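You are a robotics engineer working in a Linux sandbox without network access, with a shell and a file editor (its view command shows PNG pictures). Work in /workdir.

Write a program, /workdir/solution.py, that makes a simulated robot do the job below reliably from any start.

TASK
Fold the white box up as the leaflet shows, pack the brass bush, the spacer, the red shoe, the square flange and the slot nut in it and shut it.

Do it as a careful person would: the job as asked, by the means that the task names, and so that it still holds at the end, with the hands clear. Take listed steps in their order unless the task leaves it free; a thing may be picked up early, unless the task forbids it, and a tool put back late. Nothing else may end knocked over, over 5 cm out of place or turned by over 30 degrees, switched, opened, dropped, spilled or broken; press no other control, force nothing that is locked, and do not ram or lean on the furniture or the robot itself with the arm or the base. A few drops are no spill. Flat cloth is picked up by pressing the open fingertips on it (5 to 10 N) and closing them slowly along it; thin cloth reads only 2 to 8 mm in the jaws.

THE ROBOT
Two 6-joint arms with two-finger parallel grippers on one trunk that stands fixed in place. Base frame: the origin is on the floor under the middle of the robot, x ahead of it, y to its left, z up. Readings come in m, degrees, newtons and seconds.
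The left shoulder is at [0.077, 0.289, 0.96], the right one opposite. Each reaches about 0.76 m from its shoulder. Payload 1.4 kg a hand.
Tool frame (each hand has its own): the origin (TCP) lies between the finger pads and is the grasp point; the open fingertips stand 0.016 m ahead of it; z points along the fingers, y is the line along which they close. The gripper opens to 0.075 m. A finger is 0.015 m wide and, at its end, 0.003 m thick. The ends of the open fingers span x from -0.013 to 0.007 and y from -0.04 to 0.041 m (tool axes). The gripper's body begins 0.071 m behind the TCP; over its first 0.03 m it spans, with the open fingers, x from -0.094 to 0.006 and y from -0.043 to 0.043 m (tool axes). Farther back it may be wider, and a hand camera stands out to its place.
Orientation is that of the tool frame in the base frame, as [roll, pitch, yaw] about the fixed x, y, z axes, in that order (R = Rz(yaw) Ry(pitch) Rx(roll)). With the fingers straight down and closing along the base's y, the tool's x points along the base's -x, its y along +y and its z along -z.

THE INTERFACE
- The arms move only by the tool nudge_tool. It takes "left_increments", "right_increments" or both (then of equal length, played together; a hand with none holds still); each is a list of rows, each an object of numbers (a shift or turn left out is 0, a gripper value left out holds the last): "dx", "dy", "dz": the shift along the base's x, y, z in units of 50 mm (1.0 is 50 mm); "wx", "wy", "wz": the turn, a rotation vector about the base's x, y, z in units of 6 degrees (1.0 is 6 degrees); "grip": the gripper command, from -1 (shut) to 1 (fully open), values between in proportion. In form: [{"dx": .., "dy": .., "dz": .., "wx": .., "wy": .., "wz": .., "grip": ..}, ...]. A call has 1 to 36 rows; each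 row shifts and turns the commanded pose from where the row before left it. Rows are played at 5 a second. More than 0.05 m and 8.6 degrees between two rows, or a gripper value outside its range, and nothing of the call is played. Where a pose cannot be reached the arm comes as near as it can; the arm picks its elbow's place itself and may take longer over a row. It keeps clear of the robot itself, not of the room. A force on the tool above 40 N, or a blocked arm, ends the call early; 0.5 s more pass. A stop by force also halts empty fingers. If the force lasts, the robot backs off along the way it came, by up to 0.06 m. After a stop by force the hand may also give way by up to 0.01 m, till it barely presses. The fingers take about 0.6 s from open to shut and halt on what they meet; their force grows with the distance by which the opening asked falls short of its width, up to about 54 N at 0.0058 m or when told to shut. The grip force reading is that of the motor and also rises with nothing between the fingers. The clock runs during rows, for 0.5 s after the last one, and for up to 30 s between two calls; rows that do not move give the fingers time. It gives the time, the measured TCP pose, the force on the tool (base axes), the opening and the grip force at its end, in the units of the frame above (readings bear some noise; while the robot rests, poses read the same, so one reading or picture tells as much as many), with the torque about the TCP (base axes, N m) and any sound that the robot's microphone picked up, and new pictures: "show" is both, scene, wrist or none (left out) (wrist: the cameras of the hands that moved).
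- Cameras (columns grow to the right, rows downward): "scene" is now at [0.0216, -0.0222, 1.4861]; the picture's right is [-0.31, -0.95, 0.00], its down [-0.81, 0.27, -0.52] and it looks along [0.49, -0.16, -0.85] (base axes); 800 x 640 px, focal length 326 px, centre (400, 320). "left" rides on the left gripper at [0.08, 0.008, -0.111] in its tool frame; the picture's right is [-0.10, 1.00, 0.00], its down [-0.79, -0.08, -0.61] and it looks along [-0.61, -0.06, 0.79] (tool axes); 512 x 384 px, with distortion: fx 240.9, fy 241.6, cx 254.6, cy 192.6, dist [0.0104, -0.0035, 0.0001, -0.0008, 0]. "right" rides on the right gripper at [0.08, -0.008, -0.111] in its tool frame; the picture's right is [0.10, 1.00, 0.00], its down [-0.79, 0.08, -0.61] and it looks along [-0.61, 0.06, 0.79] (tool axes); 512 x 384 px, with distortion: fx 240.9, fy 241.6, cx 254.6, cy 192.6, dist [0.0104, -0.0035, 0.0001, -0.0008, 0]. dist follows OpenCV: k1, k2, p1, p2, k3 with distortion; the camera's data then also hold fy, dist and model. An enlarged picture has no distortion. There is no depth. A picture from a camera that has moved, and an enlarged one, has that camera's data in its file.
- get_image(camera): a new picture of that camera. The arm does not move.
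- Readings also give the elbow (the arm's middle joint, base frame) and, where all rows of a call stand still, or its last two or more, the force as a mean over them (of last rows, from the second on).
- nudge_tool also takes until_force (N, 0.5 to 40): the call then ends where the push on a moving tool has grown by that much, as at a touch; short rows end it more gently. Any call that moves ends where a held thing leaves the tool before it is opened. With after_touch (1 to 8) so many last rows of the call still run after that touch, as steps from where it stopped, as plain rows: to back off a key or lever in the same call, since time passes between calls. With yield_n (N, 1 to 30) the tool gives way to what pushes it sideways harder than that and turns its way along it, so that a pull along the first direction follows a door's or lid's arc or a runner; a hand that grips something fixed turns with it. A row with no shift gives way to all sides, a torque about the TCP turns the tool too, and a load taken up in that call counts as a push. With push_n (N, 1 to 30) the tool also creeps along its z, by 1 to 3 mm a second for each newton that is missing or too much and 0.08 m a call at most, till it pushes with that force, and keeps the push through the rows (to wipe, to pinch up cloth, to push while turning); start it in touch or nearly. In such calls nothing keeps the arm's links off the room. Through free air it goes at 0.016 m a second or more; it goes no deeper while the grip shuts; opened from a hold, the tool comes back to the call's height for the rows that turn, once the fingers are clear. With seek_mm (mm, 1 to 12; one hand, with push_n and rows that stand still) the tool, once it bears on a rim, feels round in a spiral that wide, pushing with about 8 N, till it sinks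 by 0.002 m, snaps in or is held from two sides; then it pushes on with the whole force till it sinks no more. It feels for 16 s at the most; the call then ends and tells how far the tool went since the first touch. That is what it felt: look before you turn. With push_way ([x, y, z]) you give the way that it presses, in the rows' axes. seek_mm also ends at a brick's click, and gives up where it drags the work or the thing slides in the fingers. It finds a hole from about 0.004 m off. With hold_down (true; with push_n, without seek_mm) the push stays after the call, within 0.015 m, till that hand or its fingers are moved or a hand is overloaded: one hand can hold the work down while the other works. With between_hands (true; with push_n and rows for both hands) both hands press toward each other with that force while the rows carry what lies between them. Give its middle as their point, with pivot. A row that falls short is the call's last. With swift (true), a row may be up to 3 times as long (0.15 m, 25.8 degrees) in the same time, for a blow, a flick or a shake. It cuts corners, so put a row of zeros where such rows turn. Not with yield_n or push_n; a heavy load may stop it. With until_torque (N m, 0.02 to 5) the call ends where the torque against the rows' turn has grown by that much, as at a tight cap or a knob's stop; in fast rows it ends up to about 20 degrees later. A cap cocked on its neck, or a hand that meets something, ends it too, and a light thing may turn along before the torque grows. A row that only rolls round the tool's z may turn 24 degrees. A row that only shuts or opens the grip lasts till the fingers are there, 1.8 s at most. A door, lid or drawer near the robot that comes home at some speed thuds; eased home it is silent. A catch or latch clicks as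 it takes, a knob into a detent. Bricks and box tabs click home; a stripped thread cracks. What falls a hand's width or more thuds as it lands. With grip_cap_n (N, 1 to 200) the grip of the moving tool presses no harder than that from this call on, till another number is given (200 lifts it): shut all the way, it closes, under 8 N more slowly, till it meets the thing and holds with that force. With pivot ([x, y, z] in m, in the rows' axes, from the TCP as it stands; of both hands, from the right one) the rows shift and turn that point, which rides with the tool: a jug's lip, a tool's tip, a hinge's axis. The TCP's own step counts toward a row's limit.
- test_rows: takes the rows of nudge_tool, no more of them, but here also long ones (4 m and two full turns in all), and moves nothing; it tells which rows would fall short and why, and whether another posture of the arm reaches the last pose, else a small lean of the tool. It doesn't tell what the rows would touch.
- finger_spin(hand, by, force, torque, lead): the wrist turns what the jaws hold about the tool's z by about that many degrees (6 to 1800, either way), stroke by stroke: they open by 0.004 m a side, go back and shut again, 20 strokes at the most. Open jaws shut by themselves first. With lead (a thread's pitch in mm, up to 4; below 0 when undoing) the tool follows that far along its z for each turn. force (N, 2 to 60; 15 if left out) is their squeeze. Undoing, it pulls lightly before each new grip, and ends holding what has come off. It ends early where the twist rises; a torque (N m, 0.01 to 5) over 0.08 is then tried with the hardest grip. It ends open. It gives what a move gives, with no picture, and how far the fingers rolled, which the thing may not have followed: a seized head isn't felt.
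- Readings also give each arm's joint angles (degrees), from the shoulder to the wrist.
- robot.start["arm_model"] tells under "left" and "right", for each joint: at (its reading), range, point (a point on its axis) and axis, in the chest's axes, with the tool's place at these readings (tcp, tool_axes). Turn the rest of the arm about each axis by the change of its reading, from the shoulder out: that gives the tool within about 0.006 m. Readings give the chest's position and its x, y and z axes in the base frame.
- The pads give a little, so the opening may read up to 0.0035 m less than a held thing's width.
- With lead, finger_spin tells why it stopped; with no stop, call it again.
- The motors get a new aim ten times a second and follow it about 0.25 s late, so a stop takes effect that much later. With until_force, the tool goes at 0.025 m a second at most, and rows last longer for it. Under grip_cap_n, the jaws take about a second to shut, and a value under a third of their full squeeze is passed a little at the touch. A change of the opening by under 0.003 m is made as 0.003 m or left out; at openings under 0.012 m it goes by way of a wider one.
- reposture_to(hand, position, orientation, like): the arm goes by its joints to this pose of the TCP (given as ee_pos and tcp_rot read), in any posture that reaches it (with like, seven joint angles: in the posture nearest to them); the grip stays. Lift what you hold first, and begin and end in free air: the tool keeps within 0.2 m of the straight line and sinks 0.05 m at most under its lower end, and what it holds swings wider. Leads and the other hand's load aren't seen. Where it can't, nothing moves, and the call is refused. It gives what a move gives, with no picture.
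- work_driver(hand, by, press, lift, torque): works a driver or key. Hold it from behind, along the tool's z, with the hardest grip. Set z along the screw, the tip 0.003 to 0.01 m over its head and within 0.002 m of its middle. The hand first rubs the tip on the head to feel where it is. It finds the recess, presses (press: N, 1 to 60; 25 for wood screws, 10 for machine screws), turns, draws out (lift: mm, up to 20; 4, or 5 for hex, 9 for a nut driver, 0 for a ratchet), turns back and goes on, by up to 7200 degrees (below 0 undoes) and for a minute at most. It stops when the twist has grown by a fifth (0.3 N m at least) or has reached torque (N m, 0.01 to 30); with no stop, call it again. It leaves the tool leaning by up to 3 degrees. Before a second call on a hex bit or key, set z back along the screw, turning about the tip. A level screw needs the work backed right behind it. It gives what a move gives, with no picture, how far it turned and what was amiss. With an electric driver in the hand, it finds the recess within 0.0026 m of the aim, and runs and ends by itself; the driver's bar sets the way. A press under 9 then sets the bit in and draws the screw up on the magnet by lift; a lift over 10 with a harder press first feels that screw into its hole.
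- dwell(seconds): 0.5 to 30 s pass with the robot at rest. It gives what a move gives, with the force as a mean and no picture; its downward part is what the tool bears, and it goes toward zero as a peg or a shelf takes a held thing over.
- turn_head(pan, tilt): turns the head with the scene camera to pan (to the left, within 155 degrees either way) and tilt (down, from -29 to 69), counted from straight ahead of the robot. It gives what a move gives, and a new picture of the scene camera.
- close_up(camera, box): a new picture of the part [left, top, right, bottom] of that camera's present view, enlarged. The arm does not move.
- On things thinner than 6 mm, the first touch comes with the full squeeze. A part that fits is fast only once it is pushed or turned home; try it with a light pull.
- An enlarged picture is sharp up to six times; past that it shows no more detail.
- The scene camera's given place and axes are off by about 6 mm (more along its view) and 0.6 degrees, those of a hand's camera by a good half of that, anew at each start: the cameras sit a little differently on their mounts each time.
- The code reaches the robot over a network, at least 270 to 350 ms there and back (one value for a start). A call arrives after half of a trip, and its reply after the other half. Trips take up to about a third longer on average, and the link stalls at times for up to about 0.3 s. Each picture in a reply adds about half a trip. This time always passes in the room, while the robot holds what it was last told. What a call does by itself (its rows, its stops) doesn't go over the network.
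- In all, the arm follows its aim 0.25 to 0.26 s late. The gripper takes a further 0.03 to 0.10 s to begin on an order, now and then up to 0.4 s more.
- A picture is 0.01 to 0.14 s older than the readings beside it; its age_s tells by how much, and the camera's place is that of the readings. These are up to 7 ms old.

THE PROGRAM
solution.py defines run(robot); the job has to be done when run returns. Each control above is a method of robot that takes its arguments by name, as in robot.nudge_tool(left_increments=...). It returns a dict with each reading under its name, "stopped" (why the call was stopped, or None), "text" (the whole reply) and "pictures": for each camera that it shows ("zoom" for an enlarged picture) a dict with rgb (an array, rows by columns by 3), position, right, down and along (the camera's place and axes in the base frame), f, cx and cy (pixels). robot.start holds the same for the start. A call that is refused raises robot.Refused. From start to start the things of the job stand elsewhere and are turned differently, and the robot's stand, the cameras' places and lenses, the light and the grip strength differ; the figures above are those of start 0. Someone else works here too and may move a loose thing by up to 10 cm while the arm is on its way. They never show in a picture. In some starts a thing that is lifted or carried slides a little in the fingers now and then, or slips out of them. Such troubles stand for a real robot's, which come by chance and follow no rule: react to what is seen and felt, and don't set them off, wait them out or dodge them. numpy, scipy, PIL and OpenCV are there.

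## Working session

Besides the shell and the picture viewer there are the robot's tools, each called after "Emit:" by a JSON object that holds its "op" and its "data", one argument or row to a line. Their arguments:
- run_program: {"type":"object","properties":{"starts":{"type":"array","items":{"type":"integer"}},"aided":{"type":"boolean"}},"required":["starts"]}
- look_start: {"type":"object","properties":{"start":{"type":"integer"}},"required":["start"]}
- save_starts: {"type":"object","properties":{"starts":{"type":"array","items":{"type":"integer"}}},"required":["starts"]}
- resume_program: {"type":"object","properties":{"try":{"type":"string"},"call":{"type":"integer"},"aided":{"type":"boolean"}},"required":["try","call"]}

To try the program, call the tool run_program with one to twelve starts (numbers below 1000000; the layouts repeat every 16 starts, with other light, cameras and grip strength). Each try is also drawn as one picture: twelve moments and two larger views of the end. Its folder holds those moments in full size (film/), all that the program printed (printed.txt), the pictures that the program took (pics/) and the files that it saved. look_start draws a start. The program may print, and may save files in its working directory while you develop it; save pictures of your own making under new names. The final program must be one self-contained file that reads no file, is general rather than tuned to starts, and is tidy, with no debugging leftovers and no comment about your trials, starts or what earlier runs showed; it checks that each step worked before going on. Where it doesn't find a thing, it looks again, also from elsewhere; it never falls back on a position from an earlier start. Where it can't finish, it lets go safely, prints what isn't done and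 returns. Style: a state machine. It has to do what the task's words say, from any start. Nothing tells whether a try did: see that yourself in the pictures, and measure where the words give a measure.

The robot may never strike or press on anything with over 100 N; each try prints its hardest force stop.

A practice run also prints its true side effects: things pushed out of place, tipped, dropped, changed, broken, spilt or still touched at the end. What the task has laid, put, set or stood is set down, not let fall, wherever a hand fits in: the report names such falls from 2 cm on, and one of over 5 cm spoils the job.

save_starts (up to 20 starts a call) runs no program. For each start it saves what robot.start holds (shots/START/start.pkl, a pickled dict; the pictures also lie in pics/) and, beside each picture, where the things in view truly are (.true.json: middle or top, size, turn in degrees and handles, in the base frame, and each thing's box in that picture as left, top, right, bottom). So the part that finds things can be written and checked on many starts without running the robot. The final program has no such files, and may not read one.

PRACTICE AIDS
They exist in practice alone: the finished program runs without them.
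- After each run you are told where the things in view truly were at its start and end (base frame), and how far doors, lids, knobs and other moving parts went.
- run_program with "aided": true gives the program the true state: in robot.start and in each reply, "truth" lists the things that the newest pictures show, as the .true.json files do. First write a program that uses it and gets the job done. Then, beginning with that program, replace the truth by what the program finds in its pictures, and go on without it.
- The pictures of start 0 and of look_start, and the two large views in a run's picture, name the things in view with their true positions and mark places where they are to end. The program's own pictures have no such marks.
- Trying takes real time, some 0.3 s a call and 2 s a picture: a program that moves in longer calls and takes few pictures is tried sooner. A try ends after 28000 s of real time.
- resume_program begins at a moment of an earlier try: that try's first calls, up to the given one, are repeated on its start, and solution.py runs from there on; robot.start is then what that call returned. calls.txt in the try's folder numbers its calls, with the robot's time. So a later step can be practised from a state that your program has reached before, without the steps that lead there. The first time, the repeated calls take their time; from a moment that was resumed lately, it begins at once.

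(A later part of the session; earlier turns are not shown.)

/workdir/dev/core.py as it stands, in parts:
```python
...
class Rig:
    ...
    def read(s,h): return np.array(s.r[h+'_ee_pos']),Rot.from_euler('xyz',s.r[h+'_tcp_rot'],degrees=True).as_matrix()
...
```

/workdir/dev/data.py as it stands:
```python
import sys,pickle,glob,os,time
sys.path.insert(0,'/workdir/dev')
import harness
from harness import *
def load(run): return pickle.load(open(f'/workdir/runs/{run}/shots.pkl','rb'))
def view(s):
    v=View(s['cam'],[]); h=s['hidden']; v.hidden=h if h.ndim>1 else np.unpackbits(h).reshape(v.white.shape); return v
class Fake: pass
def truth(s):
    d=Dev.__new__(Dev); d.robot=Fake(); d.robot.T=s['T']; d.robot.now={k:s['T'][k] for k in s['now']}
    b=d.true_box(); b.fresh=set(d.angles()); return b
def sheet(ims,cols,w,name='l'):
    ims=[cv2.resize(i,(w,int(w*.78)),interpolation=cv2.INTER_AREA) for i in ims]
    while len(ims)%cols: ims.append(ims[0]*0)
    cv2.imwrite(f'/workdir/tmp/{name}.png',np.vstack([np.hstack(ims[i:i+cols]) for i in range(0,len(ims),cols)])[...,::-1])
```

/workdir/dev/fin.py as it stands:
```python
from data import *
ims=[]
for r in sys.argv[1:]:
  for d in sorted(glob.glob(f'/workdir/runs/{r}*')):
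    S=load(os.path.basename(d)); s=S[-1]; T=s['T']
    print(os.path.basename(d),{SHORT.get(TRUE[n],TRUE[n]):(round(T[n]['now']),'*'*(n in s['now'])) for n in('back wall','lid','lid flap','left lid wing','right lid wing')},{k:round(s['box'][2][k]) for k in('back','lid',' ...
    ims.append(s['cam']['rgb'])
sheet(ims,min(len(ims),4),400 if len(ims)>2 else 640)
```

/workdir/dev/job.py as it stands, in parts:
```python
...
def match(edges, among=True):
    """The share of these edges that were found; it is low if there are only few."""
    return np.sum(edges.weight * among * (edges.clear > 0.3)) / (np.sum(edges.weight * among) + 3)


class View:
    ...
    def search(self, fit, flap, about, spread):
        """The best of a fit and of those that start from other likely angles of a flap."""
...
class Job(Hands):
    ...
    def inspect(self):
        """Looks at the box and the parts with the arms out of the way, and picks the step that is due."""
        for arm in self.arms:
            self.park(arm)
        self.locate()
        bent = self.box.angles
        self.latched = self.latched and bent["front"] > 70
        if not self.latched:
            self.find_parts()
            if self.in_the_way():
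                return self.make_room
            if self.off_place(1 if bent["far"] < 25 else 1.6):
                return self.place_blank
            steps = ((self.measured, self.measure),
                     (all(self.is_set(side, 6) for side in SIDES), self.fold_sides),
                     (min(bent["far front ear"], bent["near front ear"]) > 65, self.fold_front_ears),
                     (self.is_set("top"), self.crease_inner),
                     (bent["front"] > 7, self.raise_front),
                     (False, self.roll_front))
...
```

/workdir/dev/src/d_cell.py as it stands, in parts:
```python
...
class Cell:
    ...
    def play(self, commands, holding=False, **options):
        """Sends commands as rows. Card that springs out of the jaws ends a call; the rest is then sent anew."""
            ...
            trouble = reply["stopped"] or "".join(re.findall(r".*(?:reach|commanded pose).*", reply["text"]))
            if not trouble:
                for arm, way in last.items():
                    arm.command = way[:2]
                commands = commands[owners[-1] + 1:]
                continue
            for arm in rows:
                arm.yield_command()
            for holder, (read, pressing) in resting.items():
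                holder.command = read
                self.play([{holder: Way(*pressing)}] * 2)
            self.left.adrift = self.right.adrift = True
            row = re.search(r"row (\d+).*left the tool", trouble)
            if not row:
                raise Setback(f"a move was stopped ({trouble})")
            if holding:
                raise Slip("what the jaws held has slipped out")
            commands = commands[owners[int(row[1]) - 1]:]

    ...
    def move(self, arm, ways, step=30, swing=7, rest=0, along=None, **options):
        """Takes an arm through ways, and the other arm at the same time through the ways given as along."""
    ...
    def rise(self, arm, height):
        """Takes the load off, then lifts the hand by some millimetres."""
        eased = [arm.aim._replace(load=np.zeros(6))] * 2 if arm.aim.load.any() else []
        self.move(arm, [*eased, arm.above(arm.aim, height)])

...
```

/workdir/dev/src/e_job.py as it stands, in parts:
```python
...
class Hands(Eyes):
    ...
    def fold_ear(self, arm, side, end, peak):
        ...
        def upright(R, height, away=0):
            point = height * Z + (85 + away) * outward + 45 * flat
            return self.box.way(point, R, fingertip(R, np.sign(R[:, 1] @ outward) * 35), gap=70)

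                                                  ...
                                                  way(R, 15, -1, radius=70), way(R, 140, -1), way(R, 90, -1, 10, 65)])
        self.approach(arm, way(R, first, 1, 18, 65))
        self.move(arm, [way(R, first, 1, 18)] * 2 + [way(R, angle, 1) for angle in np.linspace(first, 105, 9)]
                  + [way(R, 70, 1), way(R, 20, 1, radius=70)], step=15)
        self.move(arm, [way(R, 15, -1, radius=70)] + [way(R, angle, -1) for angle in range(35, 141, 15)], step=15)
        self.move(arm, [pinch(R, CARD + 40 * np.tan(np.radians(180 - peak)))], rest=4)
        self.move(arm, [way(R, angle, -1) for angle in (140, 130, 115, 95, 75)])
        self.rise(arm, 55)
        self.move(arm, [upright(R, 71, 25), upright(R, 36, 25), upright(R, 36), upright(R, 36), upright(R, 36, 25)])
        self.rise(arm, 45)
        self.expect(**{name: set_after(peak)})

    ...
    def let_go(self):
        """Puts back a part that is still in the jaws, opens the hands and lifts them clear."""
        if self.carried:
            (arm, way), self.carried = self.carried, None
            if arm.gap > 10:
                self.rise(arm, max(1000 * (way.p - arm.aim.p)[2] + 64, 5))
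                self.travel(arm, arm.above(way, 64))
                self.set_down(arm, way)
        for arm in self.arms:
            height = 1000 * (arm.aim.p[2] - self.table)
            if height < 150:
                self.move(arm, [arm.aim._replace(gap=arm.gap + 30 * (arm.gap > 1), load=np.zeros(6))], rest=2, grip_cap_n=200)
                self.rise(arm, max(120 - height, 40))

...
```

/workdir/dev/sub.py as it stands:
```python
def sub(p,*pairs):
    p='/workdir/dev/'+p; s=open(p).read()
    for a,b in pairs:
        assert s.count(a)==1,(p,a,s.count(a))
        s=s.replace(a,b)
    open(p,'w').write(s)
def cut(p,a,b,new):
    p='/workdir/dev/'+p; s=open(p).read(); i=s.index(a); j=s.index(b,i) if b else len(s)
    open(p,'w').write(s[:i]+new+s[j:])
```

```bash
cd /workdir/dev; python3 - <<'EOF'
import pickle,glob,re
c=pickle.load(open('../runs/121_start45/calls.pkl','rb'))
for n in (377,378,379):
    k,a,t=c[n-1]; print(n,k,{x:(len(v) if isinstance(v,list) else v) for x,v in a.items()}); print('\n'.join(l for l in t.split('\n') if not re.match(r'(left|right)_(joint|elbow|torque|tcp|finger|grip)|chest|head',l))[:900]); print()
seen=set()
for f in glob.glob('../runs/1[01]*/calls.pkl')+glob.glob('../runs/12*/calls.pkl'):
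    for k,a,t in pickle.load(open(f,'rb')):
        for l in t.split('\n'):
            if re.search('reach|commanded|stopped',l):
                key=re.sub(r'[\d.]+','#',l)
                if key not in seen: seen.add(key); print(f[8:-10],l[:260])
EOF
grep -n "def sheet" -A8 data.py; sed -n 152,161p ../runs/121_start45/log.txt | cut -c1-200
```

```text
377 nudge_tool {'left_increments': 2}
time_s: 933.6
left_ee_pos: [0.4091, -0.0401, 0.7575]
left_ft_force: [-2.3, 2.0, 29.1]
right_ee_pos: [0.4744, -0.1828, 0.8308]
right_ft_force: [2.9, 0.1, -0.8]
left joints allow a turn about the tool's z of: [10.0, -80.0]

378 nudge_tool {'left_increments': 5, 'grip_cap_n': 200}
time_s: 934.8
left_ee_pos: [0.4105, -0.0364, 0.7625]
left_ft_force: [0.5, -1.9, 11.9]
right_ee_pos: [0.4743, -0.1825, 0.8306]
right_ft_force: [-0.3, -0.2, -0.4]
left joints allow a turn about the tool's z of: [0.0, -80.0]
stops so far: 1, the hardest at 40 N
stopped in row 2 (left hand): the force on the tool passed its limit at 40 N (the readings are from after the stop); the commanded pose is now the measured one

379 nudge_tool {'right_increments': 2}
time_s: 936.1
left_ee_pos: [0.4112, -0.0431, 0.7617]
left_ft_force: [-0.2, -0.3, 10.1]
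right_ee_pos: [0.4743, -0.1826, 0.8306]
right_ft_force: [0.2, -0.3, 0.1]
right joints allow a turn about the tool's z of: [200.0, -40.0]
stops so far: 1, the hardest at 40 N

116_start1 stopped in row 2 (left hand): the held thing left the tool; the commanded pose is now the measured one
116_start1 stopped in row 6 (right hand): the force on the tool passed its limit at 40 N (the readings are from after the stop); the commanded pose is now the measured one
116_start1 stopped in row 8 (right hand): the held thing left the tool; the commanded pose is now the measured one
104_start1 stopped in row 2 (left hand): the force on the tool passed its limit at 43 N (the readings are from after the stop); the commanded pose is now the measured one
102_start1 left hand out of reach, approached as far as the arm can: row 9 (row 9: the arm would meet the other arm; short by 0.003 m and 2.0 degrees)
102_start1 right hand out of reach, approached as far as the arm can: row 1 (row 1: the arm would meet the other arm; short by 0.018 m and 5.0 degrees)
12:def sheet(ims,cols,w,name='l'):
13-    ims=[cv2.resize(i,(w,int(w*.78)),interpolation=cv2.INTER_AREA) for i in ims]
14-    while len(ims)%cols: ims.append(ims[0]*0)
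15-    cv2.imwrite(f'/workdir/tmp/{name}.png',np.vstack([np.hstack(ims[i:i+cols]) for i in range(0,len(ims),cols)])[...,::-1])
228 curl:1143 r [-116  -52   -1] [-55 -52   1] g61.4/1 F [  2   1 -18] ft12 box[-5 -5  1] -0 near=51  
229 curl:1155 r [-59 -51   9] [-71 -51  18] g14.3/6 F [  3   0 -23] ft20 box[ 4 -5  1] -1 near=138 nB=-3 nF=-3  
230 curl:1162 r [-52 -52  58] [-124  -52   80] g75.0 F [0 0 1] ft4 box[ 4 -6  1] -1 near=72 nB=-1 nF=-1  
232 by r [ 454.8 -111.5] -1.4 [0.96] box[-2 -7  1] -1  | 
235 anchor left [0.2 0.5 1.  0.4 0.1 0.4] [-0.   0.4  0.7  0.4  0.   0.4] 1.1
236 by l [ 456.8 -111.6] -1.3 [0.96] box[-4 -6  1] -1  | 
237 hold:1071 l [ 1 62  3] g0.0 F [  0   2 -17] ft20 box[-4 -6  1] -1   
239 by r [ 456.8 -110.8] -1.4 [0.95] box[-4 -7  1] -1  | 
SETBACK the box has left its place
== recover 239 573.4
```

```bash
cd /workdir/dev; cat > /tmp/e1.py <<'EOF'
exec(open('/workdir/dev/sub.py').read())
sub('src/d_cell.py',
 ("""            for holder, (read, pressing) in resting.items():
                holder.command = read
                self.play([{holder: Way(*pressing)}] * 2)
""","""            for holder, (read, pressing) in resting.items():
                if "commanded pose" in trouble:
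                    holder.command = read
                    self.play([{holder: Way(*pressing)}] * 2)
"""))
sub('src/e_job.py',
 ("""        self.move(arm, [upright(R, 71, 25), upright(R, 36, 25), upright(R, 36), upright(R, 36), upright(R, 36, 25)])
        self.rise(arm, 45)
""","""        if not self.latched:
            self.move(arm, [upright(R, 71, 25), upright(R, 36, 25), upright(R, 36), upright(R, 36), upright(R, 36, 25)])
            self.rise(arm, 45)
"""),
 ("""        for arm in self.arms:
            height = 1000 * (arm.aim.p[2] - self.table)
""","""        for arm in sorted(self.arms, key=lambda arm: -arm.aim.p[2]):
            height = 1000 * (arm.aim.p[2] - self.table)
"""))
EOF
python3 /tmp/e1.py; ./brief.sh 121_start45 | sed 's/<[0-9]* parts[^>]*>//g' | cut -c1-330 | head -24; grep -n "curl:1155\|by r" ../runs/121_start45/log.txt | head -24 | cut -c1-170
```

```text
121_start45
0 survey: | 26 make_room: shoe.l21 | 41 make_room: spacer.l41 | 56 make_room: bush.l21 | 71 make_room: nut.l21 | 86 place_blank: | 96 place_blank: | 112 measure:
141 fold_sides: far=15 <150 by 0.98 far~9/15> . far=72 . . . . near=14 near=28 <216 by 0.97 near~23/28> near=43 near=72 **the box has left its place** | 248 place_blank:
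258 fold_sides: far=86 near=89 | 290 fold_front_ears:
317 crease_inner: inner=7,top=1 inner=24,front=12,top=118,far=87 inner=23,top=121 inner=11,top=65,front=10,far=86
341 roll_front: 354!! | 364 fold_back_ears: **right hand out of reach, approached as far as the arm can: row 2 (row 2: th** **in row 2 (left hand): the force on the tool passed its limit at 40 N (the r** | 390 fold_back_ears: | 410 fold_lid_flaps: . . fW=65 fW=97 | 448 fold_lid_flaps: . nW=33 nW=78 nW=98 | 489 fold_lid_flaps: . 
602 shut: fW=95 tilt2,inner=92,front=90,top=89,fW=94,lid=-1 front=90,fW=95,lid=8 <614 locate 0.94 top~189/180 fF~84/90> lid=24 lid=64 lid=67,back=88,fB=90,nB=90 back=90,lid=63
624 tuck_in: tuck=114,back=90 tuck=106,lid=80 back=87,tuck=91,lid=86 lid=92,tuck=88
634 press_lid: top=90,tuck=86,lid=94

79:143 by r [ 411.9 -114.1] -1.6 [0.99] box[-4 -5  1] -0  | 
83:147 curl:1155 r [ 76 -48   3] [131 -47  31] g61.2/7 F [ -8   0 -15] ft21 box[ 0 -5  1] -0 far=39  
85:150 by r [ 410.3 -114.5] -1.8 [0.98] box[-3 -5  1] -0  | far~9/15
89:155 curl:1155 r [ 69 -51   3] [106 -51  35] g49.5/0 F [ 4  0 -4] ft2 box[-10  -4   1] -0 far=34  STOP:row 8 (right hand): the held thing left the tool; the comma KEYS:
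92:159 by r [ 400.1 -113.5] -1.6 [0.98] box[-4 -4  2] -0  | 
97:164 curl:1155 r [ 66 -50   9] [ 77 -50  19] g14.5/8 F [ -6   0 -23] ft19 box[-3 -4  1] -0 far=137 fB=-3 fF=-3  
99:167 by r [ 397.5 -111. ] -1.6 [0.97] box[-4 -6  1] -0  | 
100:169 by r [ 395.8 -112.3] -1.4 [0.99] box[-3 -5  1] -1  | 
104:173 curl:1155 r [-67 -50   5] [-112  -50   31] g51.9/0 F [  2   1 -19] ft18 box[ 7 -4  1] -1   
106:176 by r [ 404.7 -112.1] -1.1 [0.99] box[-2 -5  1] -1  | 
111:181 curl:1155 r [-69 -51   5] [-117  -51   31] g54.4/0 F [  4   1 -16] ft17 box[ 7 -4  1] -1   
113:184 by r [ 414.  -111.8] -1.2 [0.98] box[-2 -5  1] -1  | 
118:189 curl:1155 r [-67 -49   5] [-112  -49   29] g51.2/0 F [  2   0 -19] ft16 box[13 -4  1] -1 far=71  
120:192 by r [ 428.7 -111. ] -1.3 [0.99] box[-2 -5  1] -1  | 
125:197 curl:1155 r [-70 -51   5] [-117  -51   30] g53.7/0 F [  3   1 -17] ft19 box[ 4 -5  1] -1   
127:200 by r [ 434.6 -110.6] -0.9 [0.98] box[-3 -5  1] -0  | 
132:205 curl:1155 r [-73 -53   5] [-122  -52   33] g56.3/4 F [  4   1 -17] ft19 box[ 3 -5  1] -0 near=38  
134:208 by r [ 440.9 -110.2] -0.6 [0.98] box[-3 -6  1] -0  | 
139:213 curl:1155 r [-77 -50   7] [-116  -50   38] g49.6/6 F [  6   0 -16] ft18 box[ 4 -6  1] -1 near=60  
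141:216 by r [ 448.3 -108.9] -0.9 [0.97] box[-3 -7  1] -1  | near~23/28
146:221 curl:1155 r [-73 -50   7] [-107  -50   35] g44.0/2 F [  5   0 -18] ft17 box[-2 -8  1] -1 near=87  
148:224 by r [ 448.7 -112.1] -1.0 [0.98] box[-2 -5  1] -1  | 
153:229 curl:1155 r [-59 -51   9] [-71 -51  18] g14.3/6 F [  3   0 -23] ft20 box[ 4 -5  1] -1 near=138 nB=-3 nF=-3  
155:232 by r [ 454.8 -111.5] -1.4 [0.96] box[-2 -7  1] -1  | 
```

View /workdir/tmp/l.png

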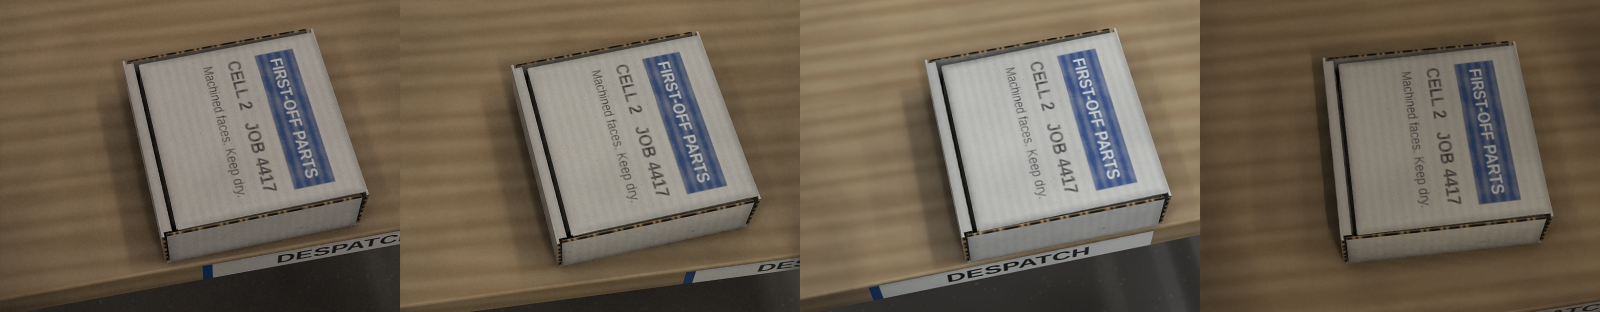

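```bash
cd /workdir/dev; python3 -c "import harness"
```

```text
(no output)
```

Emit:
{"op": "run_program", "data": {
  "starts": [46,47,50,53],
  "aided": true
}}

```text
start 46: the program ran to its end; ended at 1540 s after 625 calls; force stops 0; side effects: none; picture: runs/122_start46/film.png
truly, at the start (base frame, m): white box middle [0.452, -0.234, 0.741], turned 167.0 degrees; brass bush middle [0.555, 0.065, 0.75], turned -147.0 degrees; white box inside top [0.451, -0.236, 0.743], turned 167.0 degrees; spacer middle [0.446, 0.051, 0.748], turned -85.0 degrees; red shoe middle [0.395, 0.125, 0.749], turned -137.0 degrees; square flange middle [0.354, 0.043, 0.748], turned -68.0 degrees; slot nut middle [0.561, 0.145, 0.75], turned 155.0 degrees; white box right side middle [0.343, -0.209, 0.741], turned to 0.0 degrees (shut 90.0, open 0.0); white box right front ear middle [0.368, -0.105, 0.741], turned to -0.0 degrees (shut 90.0, open 0.0); white box right back ear middle [0.32, -0.312, 0.741], turned to 0.0 degrees (shut 90.0, open 0.0); white box front wall middle [0.476, -0.131, 0.741], turned to -0.0 degrees (shut 90.0, open 0.0); white box wall top middle [0.482, -0.104, 0.741], turned to -0.0 degrees (shut 90.0, open 0.0); white box back wall middle [0.428, -0.338, 0.741], turned to -0.0 degrees (shut 90.0, open 0.0); white box inner wall middle [0.488, -0.077, 0.741], turned to 0.0 degrees (shut 90.0, open 0.0); spring collet middle [0.459, 0.304, 0.762], turned 0.0 degrees; white box left side middle [0.56, -0.26, 0.741], turned to 0.0 degrees (shut 90.0, open 0.0)
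truly, at the end (base frame, m): white box middle [0.417, -0.097, 0.741], turned 179.0 degrees; brass bush middle [0.372, -0.127, 0.753], turned -133.0 degrees; white box inside top [0.417, -0.099, 0.743], turned 179.0 degrees; spacer middle [0.46, -0.128, 0.751], turned -97.0 degrees; red shoe middle [0.381, -0.064, 0.752], turned 178.0 degrees; square flange middle [0.458, -0.068, 0.751], turned -2.0 degrees; slot nut middle [0.415, -0.129, 0.753], turned 179.0 degrees; black collet nut middle [0.339, 0.529, 0.752], turned 0.0 degrees; black collet nut middle [0.339, 0.444, 0.752], turned 0.0 degrees; black collet nut middle [0.339, 0.359, 0.752], turned 0.0 degrees; spring collet middle [0.459, 0.414, 0.762], turned 0.0 degrees; spring collet middle [0.459, 0.359, 0.762], turned 0.0 degrees; collet stand middle [0.459, 0.359, 0.748], turned -90.0 degrees; yellow marker ring middle [0.339, 0.749, 0.747], turned 0.0 degrees; spring collet middle [0.459, 0.304, 0.762], turned 0.0 degrees; countersink middle [0.559, 0.414, 0.788], turned 0.0 degrees
truly, parts that move: white box right side turns from 90 (shut) to 0 (open) degrees: 0 at the start, 0 to 161.5 on the way, 90.3 at the end; white box right front ear turns from 90 (shut) to 0 (open) degrees: -0 at the start, -78.8 to 153.6 on the way, 89.6 at the end; white box right back ear turns from 90 (shut) to 0 (open) degrees: 0 at the start, -78.9 to 162 on the way, 89.4 at the end; white box front wall turns from 90 (shut) to 0 (open) degrees: -0 at the start, -0.2 to 90.5 on the way, 89.5 at the end; white box wall top turns from 90 (shut) to 0 (open) degrees: -0 at the start, -0.1 to 129 on the way, 91 at the end; white box back wall turns from 90 (shut) to 0 (open) degrees: -0 at the start, -0.8 to 90.5 on the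 way, 87.4 at the end; white box inner wall turns from 90 (shut) to 0 (open) degrees: 0 at the start, -0.2 to 109.6 on the way, 89.5 at the end; white box left side turns from 90 (shut) to 0 (open) degrees: 0 at the start, 0 to 160.5 on the way, 89.1 at the end
SETBACK fold_sides the box has left its place
SETBACK pack what the jaws held has slipped out

start 47: the program ran to its end; ended at 939 s after 376 calls; force stops 0; side effects: none; picture: runs/122_start47/film.png
truly, at the start (base frame, m): white box middle [0.472, -0.233, 0.741], turned 158.0 degrees; brass bush middle [0.558, 0.155, 0.75], turned -80.0 degrees; white box inside top [0.471, -0.235, 0.743], turned 158.0 degrees; spacer middle [0.603, 0.045, 0.748], turned -55.0 degrees; red shoe middle [0.283, -0.074, 0.749], turned -85.0 degrees; square flange middle [0.473, 0.001, 0.748], turned -108.0 degrees; slot nut middle [0.484, 0.086, 0.75], turned 11.0 degrees; black collet nut middle [0.339, 0.479, 0.752], turned 0.0 degrees; black collet nut middle [0.339, 0.394, 0.752], turned 0.0 degrees; spring collet middle [0.459, 0.364, 0.762], turned 0.0 degrees; black collet nut middle [0.339, 0.309, 0.752], turned 0.0 degrees; white box right side middle [0.369, -0.192, 0.741], turned to 0.0 degrees (shut 90.0, open 0.0); white box right back ear middle [0.329, -0.29, 0.741], turned to 0.0 degrees (shut 90.0, open 0.0); spring collet middle [0.459, 0.309, 0.762], turned 0.0 degrees; countersink middle [0.559, 0.364, 0.788], turned 0.0 degrees; yellow marker ring middle [0.339, 0.699, 0.747], turned 0.0 degrees
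truly, at the end (base frame, m): white box middle [0.341, 0.536, 0.763], turned -179.0 degrees; brass bush middle [0.558, 0.155, 0.75], turned -80.0 degrees; white box inside top [0.341, 0.535, 0.765], turned -179.0 degrees; spacer middle [0.46, 0.126, 0.748], turned -52.0 degrees; red shoe middle [0.306, 0.129, 0.749], turned -41.0 degrees; square flange middle [0.365, 0.127, 0.748], turned -22.0 degrees; slot nut middle [0.413, 0.129, 0.75], turned -21.0 degrees; white box right side middle [0.252, 0.535, 0.78], turned to 88.7 degrees (shut 90.0, open 0.0); white box right back ear middle [0.237, 0.436, 0.784], turned to -39.4 degrees (shut 90.0, open 0.0); white box inner wall middle [0.334, 0.635, 0.814], turned to 72.1 degrees (shut 90.0, open 0.0); white box right front ear middle [0.28, 0.616, 0.778], turned to 86.1 degrees (shut 90.0, open 0.0); white box back wall middle [0.343, 0.43, 0.769], turned to -1.8 degrees (shut 90.0, open 0.0); white box wall top middle [0.335, 0.653, 0.796], turned to 25.1 degrees (shut 90.0, open 0.0); white box left side middle [0.427, 0.54, 0.796], turned to 84.5 degrees (shut 90.0, open 0.0); white box front wall middle [0.338, 0.635, 0.775], turned to 49.3 degrees (shut 90.0, open 0.0); white box left back ear middle [0.442, 0.438, 0.803], turned to -27.2 degrees (shut 90.0, open 0.0)
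truly, parts that move: white box right side turns from 90 (shut) to 0 (open) degrees: 0 at the start, 0 to 161.4 on the way, 88.7 at the end; white box right back ear turns from 90 (shut) to 0 (open) degrees: 0 at the start, -78.8 to 0.3 on the way, -39.4 at the end; white box back wall turns from 90 (shut) to 0 (open) degrees: -0 at the start, -1.8 to 11.3 on the way, -1.8 at the end; white box right front ear turns from 90 (shut) to 0 (open) degrees: -0 at the start, -78.8 to 152.6 on the way, 86.1 at the end; white box right lid wing turns from 90 (shut) to 0 (open) degrees: 0 at the start, 0 to 0.5 on the way, 0.4 at the end; white box lid turns from 90 (shut) to 0 (open) degrees: 0 at the start, -0.2 to 0.1 on the way, -0.1 at the end; white box lid flap turns from 90 (shut) to 0 (open) degrees: -0 at the start, -0 to 0.2 on the way, 0.1 at the end; white box left back ear turns from 90 (shut) to 0 (open) degrees: 0 at the start, -39.4 to 0.3 on the way, -27.2 at the end
SETBACK roll_front the tabs have not clicked home
SETBACK inspect the box is not seen as it should be
SETBACK inspect the box is not seen as it should be
SETBACK inspect the box is not seen as it should be
SETBACK inspect the box is not seen as it should be
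SETBACK inspect the box is not seen as it should be
SETBACK inspect the box is not seen as it should be

start 50: the program ran to its end; ended at 1385 s after 544 calls; force stops 0; side effects: none; picture: runs/122_start50/film.png
truly, at the start (base frame, m): white box middle [0.48, -0.227, 0.741], turned 163.0 degrees; brass bush middle [0.42, 0.001, 0.75], turned -83.0 degrees; white box inside top [0.48, -0.229, 0.743], turned 163.0 degrees; spacer middle [0.606, 0.035, 0.748], turned -110.0 degrees; red shoe middle [0.412, 0.094, 0.749], turned -44.0 degrees; square flange middle [0.504, 0.055, 0.748], turned -112.0 degrees; slot nut middle [0.493, 0.175, 0.75], turned 100.0 degrees; white box right side middle [0.374, -0.194, 0.741], turned to -0.0 degrees (shut 90.0, open 0.0); white box right front ear middle [0.406, -0.091, 0.741], turned to -0.0 degrees (shut 90.0, open 0.0); white box right back ear middle [0.343, -0.295, 0.741], turned to 0.0 degrees (shut 90.0, open 0.0); white box front wall middle [0.512, -0.126, 0.741], turned to -0.0 degrees (shut 90.0, open 0.0); white box wall top middle [0.52, -0.099, 0.741], turned to -0.0 degrees (shut 90.0, open 0.0); white box back wall middle [0.449, -0.329, 0.741], turned to -0.0 degrees (shut 90.0, open 0.0); white box inner wall middle [0.529, -0.073, 0.741], turned to -0.0 degrees (shut 90.0, open 0.0); white box right lid wing middle [0.321, -0.398, 0.741], turned to 0.0 degrees (shut 90.0, open 0.0); white box left side middle [0.587, -0.26, 0.741], turned to 0.0 degrees (shut 90.0, open 0.0)
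truly, at the end (base frame, m): white box middle [0.455, -0.113, 0.741], turned 176.0 degrees; brass bush middle [0.411, -0.143, 0.753], turned -64.0 degrees; white box inside top [0.455, -0.115, 0.743], turned 176.0 degrees; spacer middle [0.498, -0.147, 0.751], turned -150.0 degrees; red shoe middle [0.42, -0.081, 0.752], turned -5.0 degrees; square flange middle [0.497, -0.085, 0.751], turned 175.0 degrees; slot nut middle [0.452, -0.148, 0.753], turned 175.0 degrees; black collet nut middle [0.439, 0.479, 0.752], turned 0.0 degrees; black collet nut middle [0.439, 0.394, 0.752], turned 0.0 degrees; black collet nut middle [0.439, 0.309, 0.752], turned 0.0 degrees; yellow marker ring middle [0.439, 0.699, 0.747], turned 0.0 degrees; spring collet middle [0.559, 0.364, 0.762], turned 0.0 degrees; white box right back ear middle [0.39, -0.187, 0.766], turned to 89.5 degrees (shut 90.0, open 0.0); spring collet middle [0.559, 0.309, 0.762], turned 0.0 degrees; white box back wall middle [0.448, -0.196, 0.766], turned to 87.5 degrees (shut 90.0, open 0.0); collet stand middle [0.559, 0.309, 0.748], turned -90.0 degrees
truly, parts that move: white box right side turns from 90 (shut) to 0 (open) degrees: -0 at the start, -0 to 161.7 on the way, 90.4 at the end; white box right front ear turns from 90 (shut) to 0 (open) degrees: -0 at the start, -78.8 to 153.1 on the way, 89.6 at the end; white box right back ear turns from 90 (shut) to 0 (open) degrees: 0 at the start, -78.9 to 162.2 on the way, 89.5 at the end; white box front wall turns from 90 (shut) to 0 (open) degrees: -0 at the start, -0.1 to 90.6 on the way, 89.4 at the end; white box wall top turns from 90 (shut) to 0 (open) degrees: -0 at the start, -0 to 127.9 on the way, 91.5 at the end; white box back wall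 turns from 90 (shut) to 0 (open) degrees: -0 at the start, -0.2 to 90.5 on the way, 87.5 at the end; white box inner wall turns from 90 (shut) to 0 (open) degrees: -0 at the start, -0.1 to 109.7 on the way, 87.9 at the end; white box right lid wing turns from 90 (shut) to 0 (open) degrees: 0 at the start, 0 to 172 on the way, 97 at the end

start 53: the program ran to its end; ended at 1297 s after 511 calls; force stops 0; side effects: none; picture: runs/122_start53/film.png
truly, at the start (base frame, m): white box middle [0.479, -0.129, 0.741], turned -172.0 degrees; brass bush middle [0.66, 0.283, 0.75], turned -89.0 degrees; white box inside top [0.479, -0.131, 0.743], turned -172.0 degrees; spacer middle [0.411, 0.156, 0.748], turned 34.0 degrees; red shoe middle [0.475, 0.128, 0.749], turned 84.0 degrees; square flange middle [0.404, 0.271, 0.748], turned -79.0 degrees; slot nut middle [0.573, 0.164, 0.75], turned -4.0 degrees; white box right front ear middle [0.354, -0.038, 0.741], turned to -0.0 degrees (shut 90.0, open 0.0); white box right side middle [0.369, -0.144, 0.741], turned to 0.0 degrees (shut 90.0, open 0.0); white box front wall middle [0.464, -0.024, 0.741], turned to -0.0 degrees (shut 90.0, open 0.0); white box wall top middle [0.46, 0.004, 0.741], turned to -0.0 degrees (shut 90.0, open 0.0); white box inner wall middle [0.457, 0.031, 0.741], turned to 0.0 degrees (shut 90.0, open 0.0); white box right back ear middle [0.384, -0.249, 0.741], turned to 0.0 degrees (shut 90.0, open 0.0); black collet nut middle [0.389, 0.459, 0.752], turned 0.0 degrees; spring collet middle [0.509, 0.404, 0.762], turned 0.0 degrees; white box back wall middle [0.494, -0.234, 0.741], turned to -0.0 degrees (shut 90.0, open 0.0)
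truly, at the end (base frame, m): white box middle [0.41, -0.09, 0.741], turned -176.0 degrees; brass bush middle [0.372, -0.126, 0.753], turned -95.0 degrees; white box inside top [0.41, -0.092, 0.743], turned -176.0 degrees; spacer middle [0.455, -0.115, 0.751], turned 1.0 degrees; red shoe middle [0.372, -0.062, 0.752], turned -176.0 degrees; square flange middle [0.448, -0.056, 0.751], turned -87.0 degrees; slot nut middle [0.412, -0.123, 0.753], turned 3.0 degrees; black collet nut middle [0.389, 0.544, 0.752], turned 0.0 degrees; black collet nut middle [0.389, 0.459, 0.752], turned 0.0 degrees; black collet nut middle [0.389, 0.629, 0.752], turned 0.0 degrees; spring collet middle [0.509, 0.514, 0.762], turned 0.0 degrees; spring collet middle [0.509, 0.459, 0.762], turned 0.0 degrees; spring collet middle [0.509, 0.404, 0.762], turned 0.0 degrees; collet stand middle [0.509, 0.459, 0.748], turned -90.0 degrees; white box right back ear middle [0.357, -0.172, 0.766], turned to 89.4 degrees (shut 90.0, open 0.0); countersink middle [0.609, 0.514, 0.788], turned 0.0 degrees
truly, parts that move: white box right front ear turns from 90 (shut) to 0 (open) degrees: -0 at the start, -78.8 to 152.8 on the way, 89.6 at the end; white box right side turns from 90 (shut) to 0 (open) degrees: 0 at the start, 0 to 161.6 on the way, 90.2 at the end; white box front wall turns from 90 (shut) to 0 (open) degrees: -0 at the start, -0.1 to 90.6 on the way, 89.5 at the end; white box wall top turns from 90 (shut) to 0 (open) degrees: -0 at the start, -0 to 114.2 on the way, 86.4 at the end; white box inner wall turns from 90 (shut) to 0 (open) degrees: 0 at the start, -0.1 to 108.5 on the way, 94.1 at the end; white box right back ear turns from 90 (shut) to 0 (open) degrees: 0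 at the start, -78.8 to 160.4 on the way, 89.4 at the end; white box back wall turns from 90 (shut) to 0 (open) degrees: -0 at the start, -0.8 to 90.5 on the way, 87.4 at the end; white box right lid wing turns from 90 (shut) to 0 (open) degrees: 0 at the start, 0 to 172 on the way, 97.1 at the end
```

```bash
cd /workdir/dev; python3 fin.py 122; awk '/== crease_inner/{f=1} f' ../runs/122_start47/log.txt | head -62 | sed -E 's/KEYS.*//' | cut -c1-210
```

```text
122_start46 {'back': (87, ''), 'lid': (93, ''), 'tuck': (85, ''), 'fW': (95, ''), 'nW': (97, '')} {'back': 92, 'lid': 88, 'tuck': 92} 
122_start47 {'back': (-2, '*'), 'lid': (0, ''), 'tuck': (0, ''), 'fW': (0, ''), 'nW': (0, '')} {'back': 20, 'lid': -19, 'tuck': 8} 
122_start50 {'back': (88, '*'), 'lid': (93, ''), 'tuck': (86, ''), 'fW': (98, ''), 'nW': (97, '')} {'back': 90, 'lid': 90, 'tuck': 113} 
122_start53 {'back': (87, ''), 'lid': (93, ''), 'tuck': (85, ''), 'fW': (95, ''), 'nW': (97, '')} {'back': 88, 'lid': 91, 'tuck': 98} 
== crease_inner 282 642.6
284 by r [ 402.4 -111.6] -1.9 [0.96] box[-5 -7  1] -0  | 
285 hold:1072 r [  1 -65   3] g0.0 F [  0  -1 -18] ft22 box[-5 -7  1] -0   
287 by l [ 403.3 -109.7] -1.7 [0.93] box[-6 -7  1] -0  | 
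288 touch:1057 l [  0 190  -3] [  0 116   2] g74.8 F [ 1 -1 -8] ft13 box[-6 -7  1] -0   
289 touch:1057 l [  1 191  -2] [  1 116   3] g74.8 F [  1  -2 -13] ft15 box[-6 -7  1] -0   
290 curl:1135 l [  3 190  -2] [  2 116   2] g74.2 F [  0   3 -16] ft21 box[-6 -7  1] -0   
291 curl:1144 l [  0 181  -2] [  0 118   0] g62.8/5 F [  0  -1 -15] ft21 box[-6 -7  1] -0   
293 curl:1156 l [ -4 126   2] [ -3 174  31] g55.4/0 F [0 0 2] ft4 box[-5 -7  1] -1 inner=6 fF=81  STOP:row 8 (left hand): the held thing left the tool; the comman 
294 curl:1163 l [  0 109  53] [ -1 181  70] g74.8 F [-1  0 12] ft3 box[-5 -7  1] -1 fF=79  
296 anchor left [ 0.2 -3.9 -6.  -1.1 -0.2  0.6] [-0.2 -1.5 -0.7 -0.2  0.1  0.2] 1.0
297 by l [ 404.5 -109.3] -1.8 [0.93] box[-6 -8  1] -1  | 
298 touch:1057 l [  0 189  -3] [  0 114   1] g74.8 F [ 1 -1 -8] ft13 box[-6 -8  1] -1   
299 touch:1057 l [  0 190  -3] [  0 116   1] g74.8 F [  1  -2 -12] ft19 box[-6 -8  1] -1   
300 curl:1135 l [  2 190  -2] [  2 116   1] g74.4 F [  0   3 -16] ft22 box[-6 -8  1] -1   
301 curl:1144 l [  1 178  -2] [  0 114   0] g64.3/15 F [  0   0 -16] ft23 box[-6 -8  1] -1   
302 curl:1156 l [ -3 122   5] [ -3 171  34] g57.4/7 F [  1  -4 -19] ft22 box[-6 -8  1] -1 inner=34 top=13 fF=86 far=87  
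303 curl:1163 l [  1 114  58] [  0 186  77] g74.8 F [0 0 4] ft5 box[-6 -8  1] -1 inner=11 top=0 fF=79 far=85  
305 by l [ 404.6 -110.1] -1.8 [0.93] box[-6 -7  1] -1  | 
306 sweep:1185 l [  0 191  -3] [  0 117   7] g74.8 F [0 0 2] ft5 box[-6 -7  1] -1   
307 sweep:1186 l [ 0 18 35] [ 0 93 36] g75.0 F [-1 -4  0] ft4 box[-6 -8  1] -1 inner=125 front=23 fF=86 nF=86 top=14 far=86  
308 sweep:1188 l [-1 16 34] [-1 91 35] g75.0 F [-1 -4 -2] ft7 box[-6 -8  1] -1 inner=129 front=22 top=13  
309 sweep:1189 l [-3 76 60] [ -3 150  66] g74.8 F [ 1  0 -1] ft5 box[-6 -8  1] -1 inner=69 top=3 front=13 nF=82 fF=79 far=85  
== inspect 311 718.4
314 anchor right [ 0.9 -0.3  0.7  0.1 -0.1  0.2] [ 0.4 -0.1 -0.2  0.3  0.1  0.2] 1.0
315 locate [ 403.7 -110.3] -2.2 [0.97] box[-5 -8  1] -1  | 
== raise_front 317 729.7
319 by r [ 402.5 -109.2] -2.1 [0.94] box[-4 -9  1] -1  | 
320 hold:1072 r [  2 -29   3] g0.0 F [  0  -2 -18] ft18 box[-4 -9  1] -1   
322 by l [ 403.7 -110.8] -2.1 [0.93] box[-5 -7  1] -1  | 
323 raise_front:1510 l [ -5 138  27] g2.2/34 F [0 0 2] ft1 box[-5 -7  1] -1 inner=61 top=1 front=12  
324 raise_front:1511 l [ -4 105  63] g2.2/33 F [ 1 -2  2] ft9 box[-5 -7  1] -1 inner=54 top=2 front=56 nF=85 fF=82 far=82 near=85  
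325 raise_front:1512 l [  0 105  86] [  0 145  87] g40.4/0 F [-2  1  7] ft2 box[-5 -7  1] -1 inner=60 front=25 nF=82 fF=79  
== inspect 327 761.4
330 locate [ 404.  -110.2] -2.3 [0.98] box[-6 -8  1] -1  | 
== roll_front 332 771.4
334 by r [ 403.7 -110.2] -2.3 [0.95] box[-5 -8  1] -1  | 
335 hold:1072 r [  2 -58   3] g0.0 F [  0  -2 -18] ft20 box[-5 -8  1] -1   
337 by l [ 403.7 -112.3] -2.1 [0.88] box[-5 -6  1] -1  | 
338 roll_front:1530 l [-2 86 30] [-3 32 82] g75.0 F [ 0 -5  3] ft6 box[-5 -6  2] -1 front=82 fF=88 nF=88  
339 roll_front:1535 l [-1 80 38] [-2 50 68] g42.8/0 F [ 0 -2  1] ft6 box[-5 -6  1] -1 top=3 inner=64 front=91 fF=91 nF=92  
340 roll_front:1536 l [ 0 81 29] [ 0 49 30] g31.3/8 F [  0  -5 -23] ft24 box[-5 -6  1] -1 inner=116 top=19 nF=91 far=84  
343 roll_front:1538 l [ 0 56 16] [ 0 81 16] g25.0/2 F [ 0 -1 -5] ft6 box[-5 -6  1] -1 inner=123 top=31 fF=90 nF=90 far=87 near=87  STOP:row 3 (left hand): the held thing left the tool; the comman 
344 roll_front:1541 l [ 1 73 12] [ 1 81 13] g8.3/51 F [0 1 2] ft2 box[-5 -6  1] -1 top=56 far=88 near=88  
345 roll_front:1542 l [ 3 74 12] [ 3 82 13] g8.9/9 F [-1 -1 -9] ft13 box[-5 -6  1] -1 inner=120 top=60  
346 roll_front:1541 l [-1 73 10] [-1 81 11] g8.3/59 F [0 1 5] ft4 box[-5 -6  2] -1 inner=123 top=56  
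347 roll_front:1542 l [ 2 73 10] [ 2 82 10] g9.0/6 F [ 0  0 -6] ft9 box[-5 -6  1] -1 inner=120 top=60  
348 roll_front:1541 l [ 0 72 13] [ 0 81 13] g8.3/59 F [0 0 0] ft5 box[-5 -6  2] -1 inner=123 top=56  
349 roll_front:1542 l [ 1 73 12] [ 1 82 12] g8.9/10 F [ 0 -1 -9] ft13 box[-5 -6  1] -1 inner=119 top=60  
SETBACK the tabs have not clicked home
== recover 349 816.7
350 let_go:1346 l [ 0 91  7] [ 0 52  8] g39.1/0 F [0 2 4] ft3 box[-5 -6  1] -1 front=88 inner=105 top=44  
352 let_go:1346 r [  3 -34  21] g0.0 F [  1  -4 -10] ft8 box[-5 16 42] 0 tilt21 inner=109 top=17 front=78 back=11 fF=89 fB=-28 far=90 near=92  
== inspect 353 824.1
355 anchor left [-0.2  2.1 -3.4  0.8  0.5  0.3] [-1.1  1.3 -1.5  0.8  0.6  0.3] 1.0
357 anchor right [ 0.4  1.8  0.7  0.1 -0.3  0.1] [ 0.1  1.1  0.1  0.2 -0.1  0. ] 1.0
360 locate [342.   45.6] 2.0 [0.01, 0.22, 0.35] box[ 16 490  23] -1 tilt7 near=89 inner=72 nF=86 back=-2 top=25 far=84 front=49 | nB~-27/-39 back~9/-2 top~68/97 far~79/84 front~7/49
SETBACK the box is not seen as it should be
== recover 360 836.5
== inspect 360 836.5
363 locate [341.3  19.2] 0.5 [0.35, 0.29, 0.41] box[  4 517  23] 0 tilt7  | nB~-28/-39 back~15/-2 top~80/97 far~69/84 front~-5/49
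SETBACK the box is not seen as it should be
```

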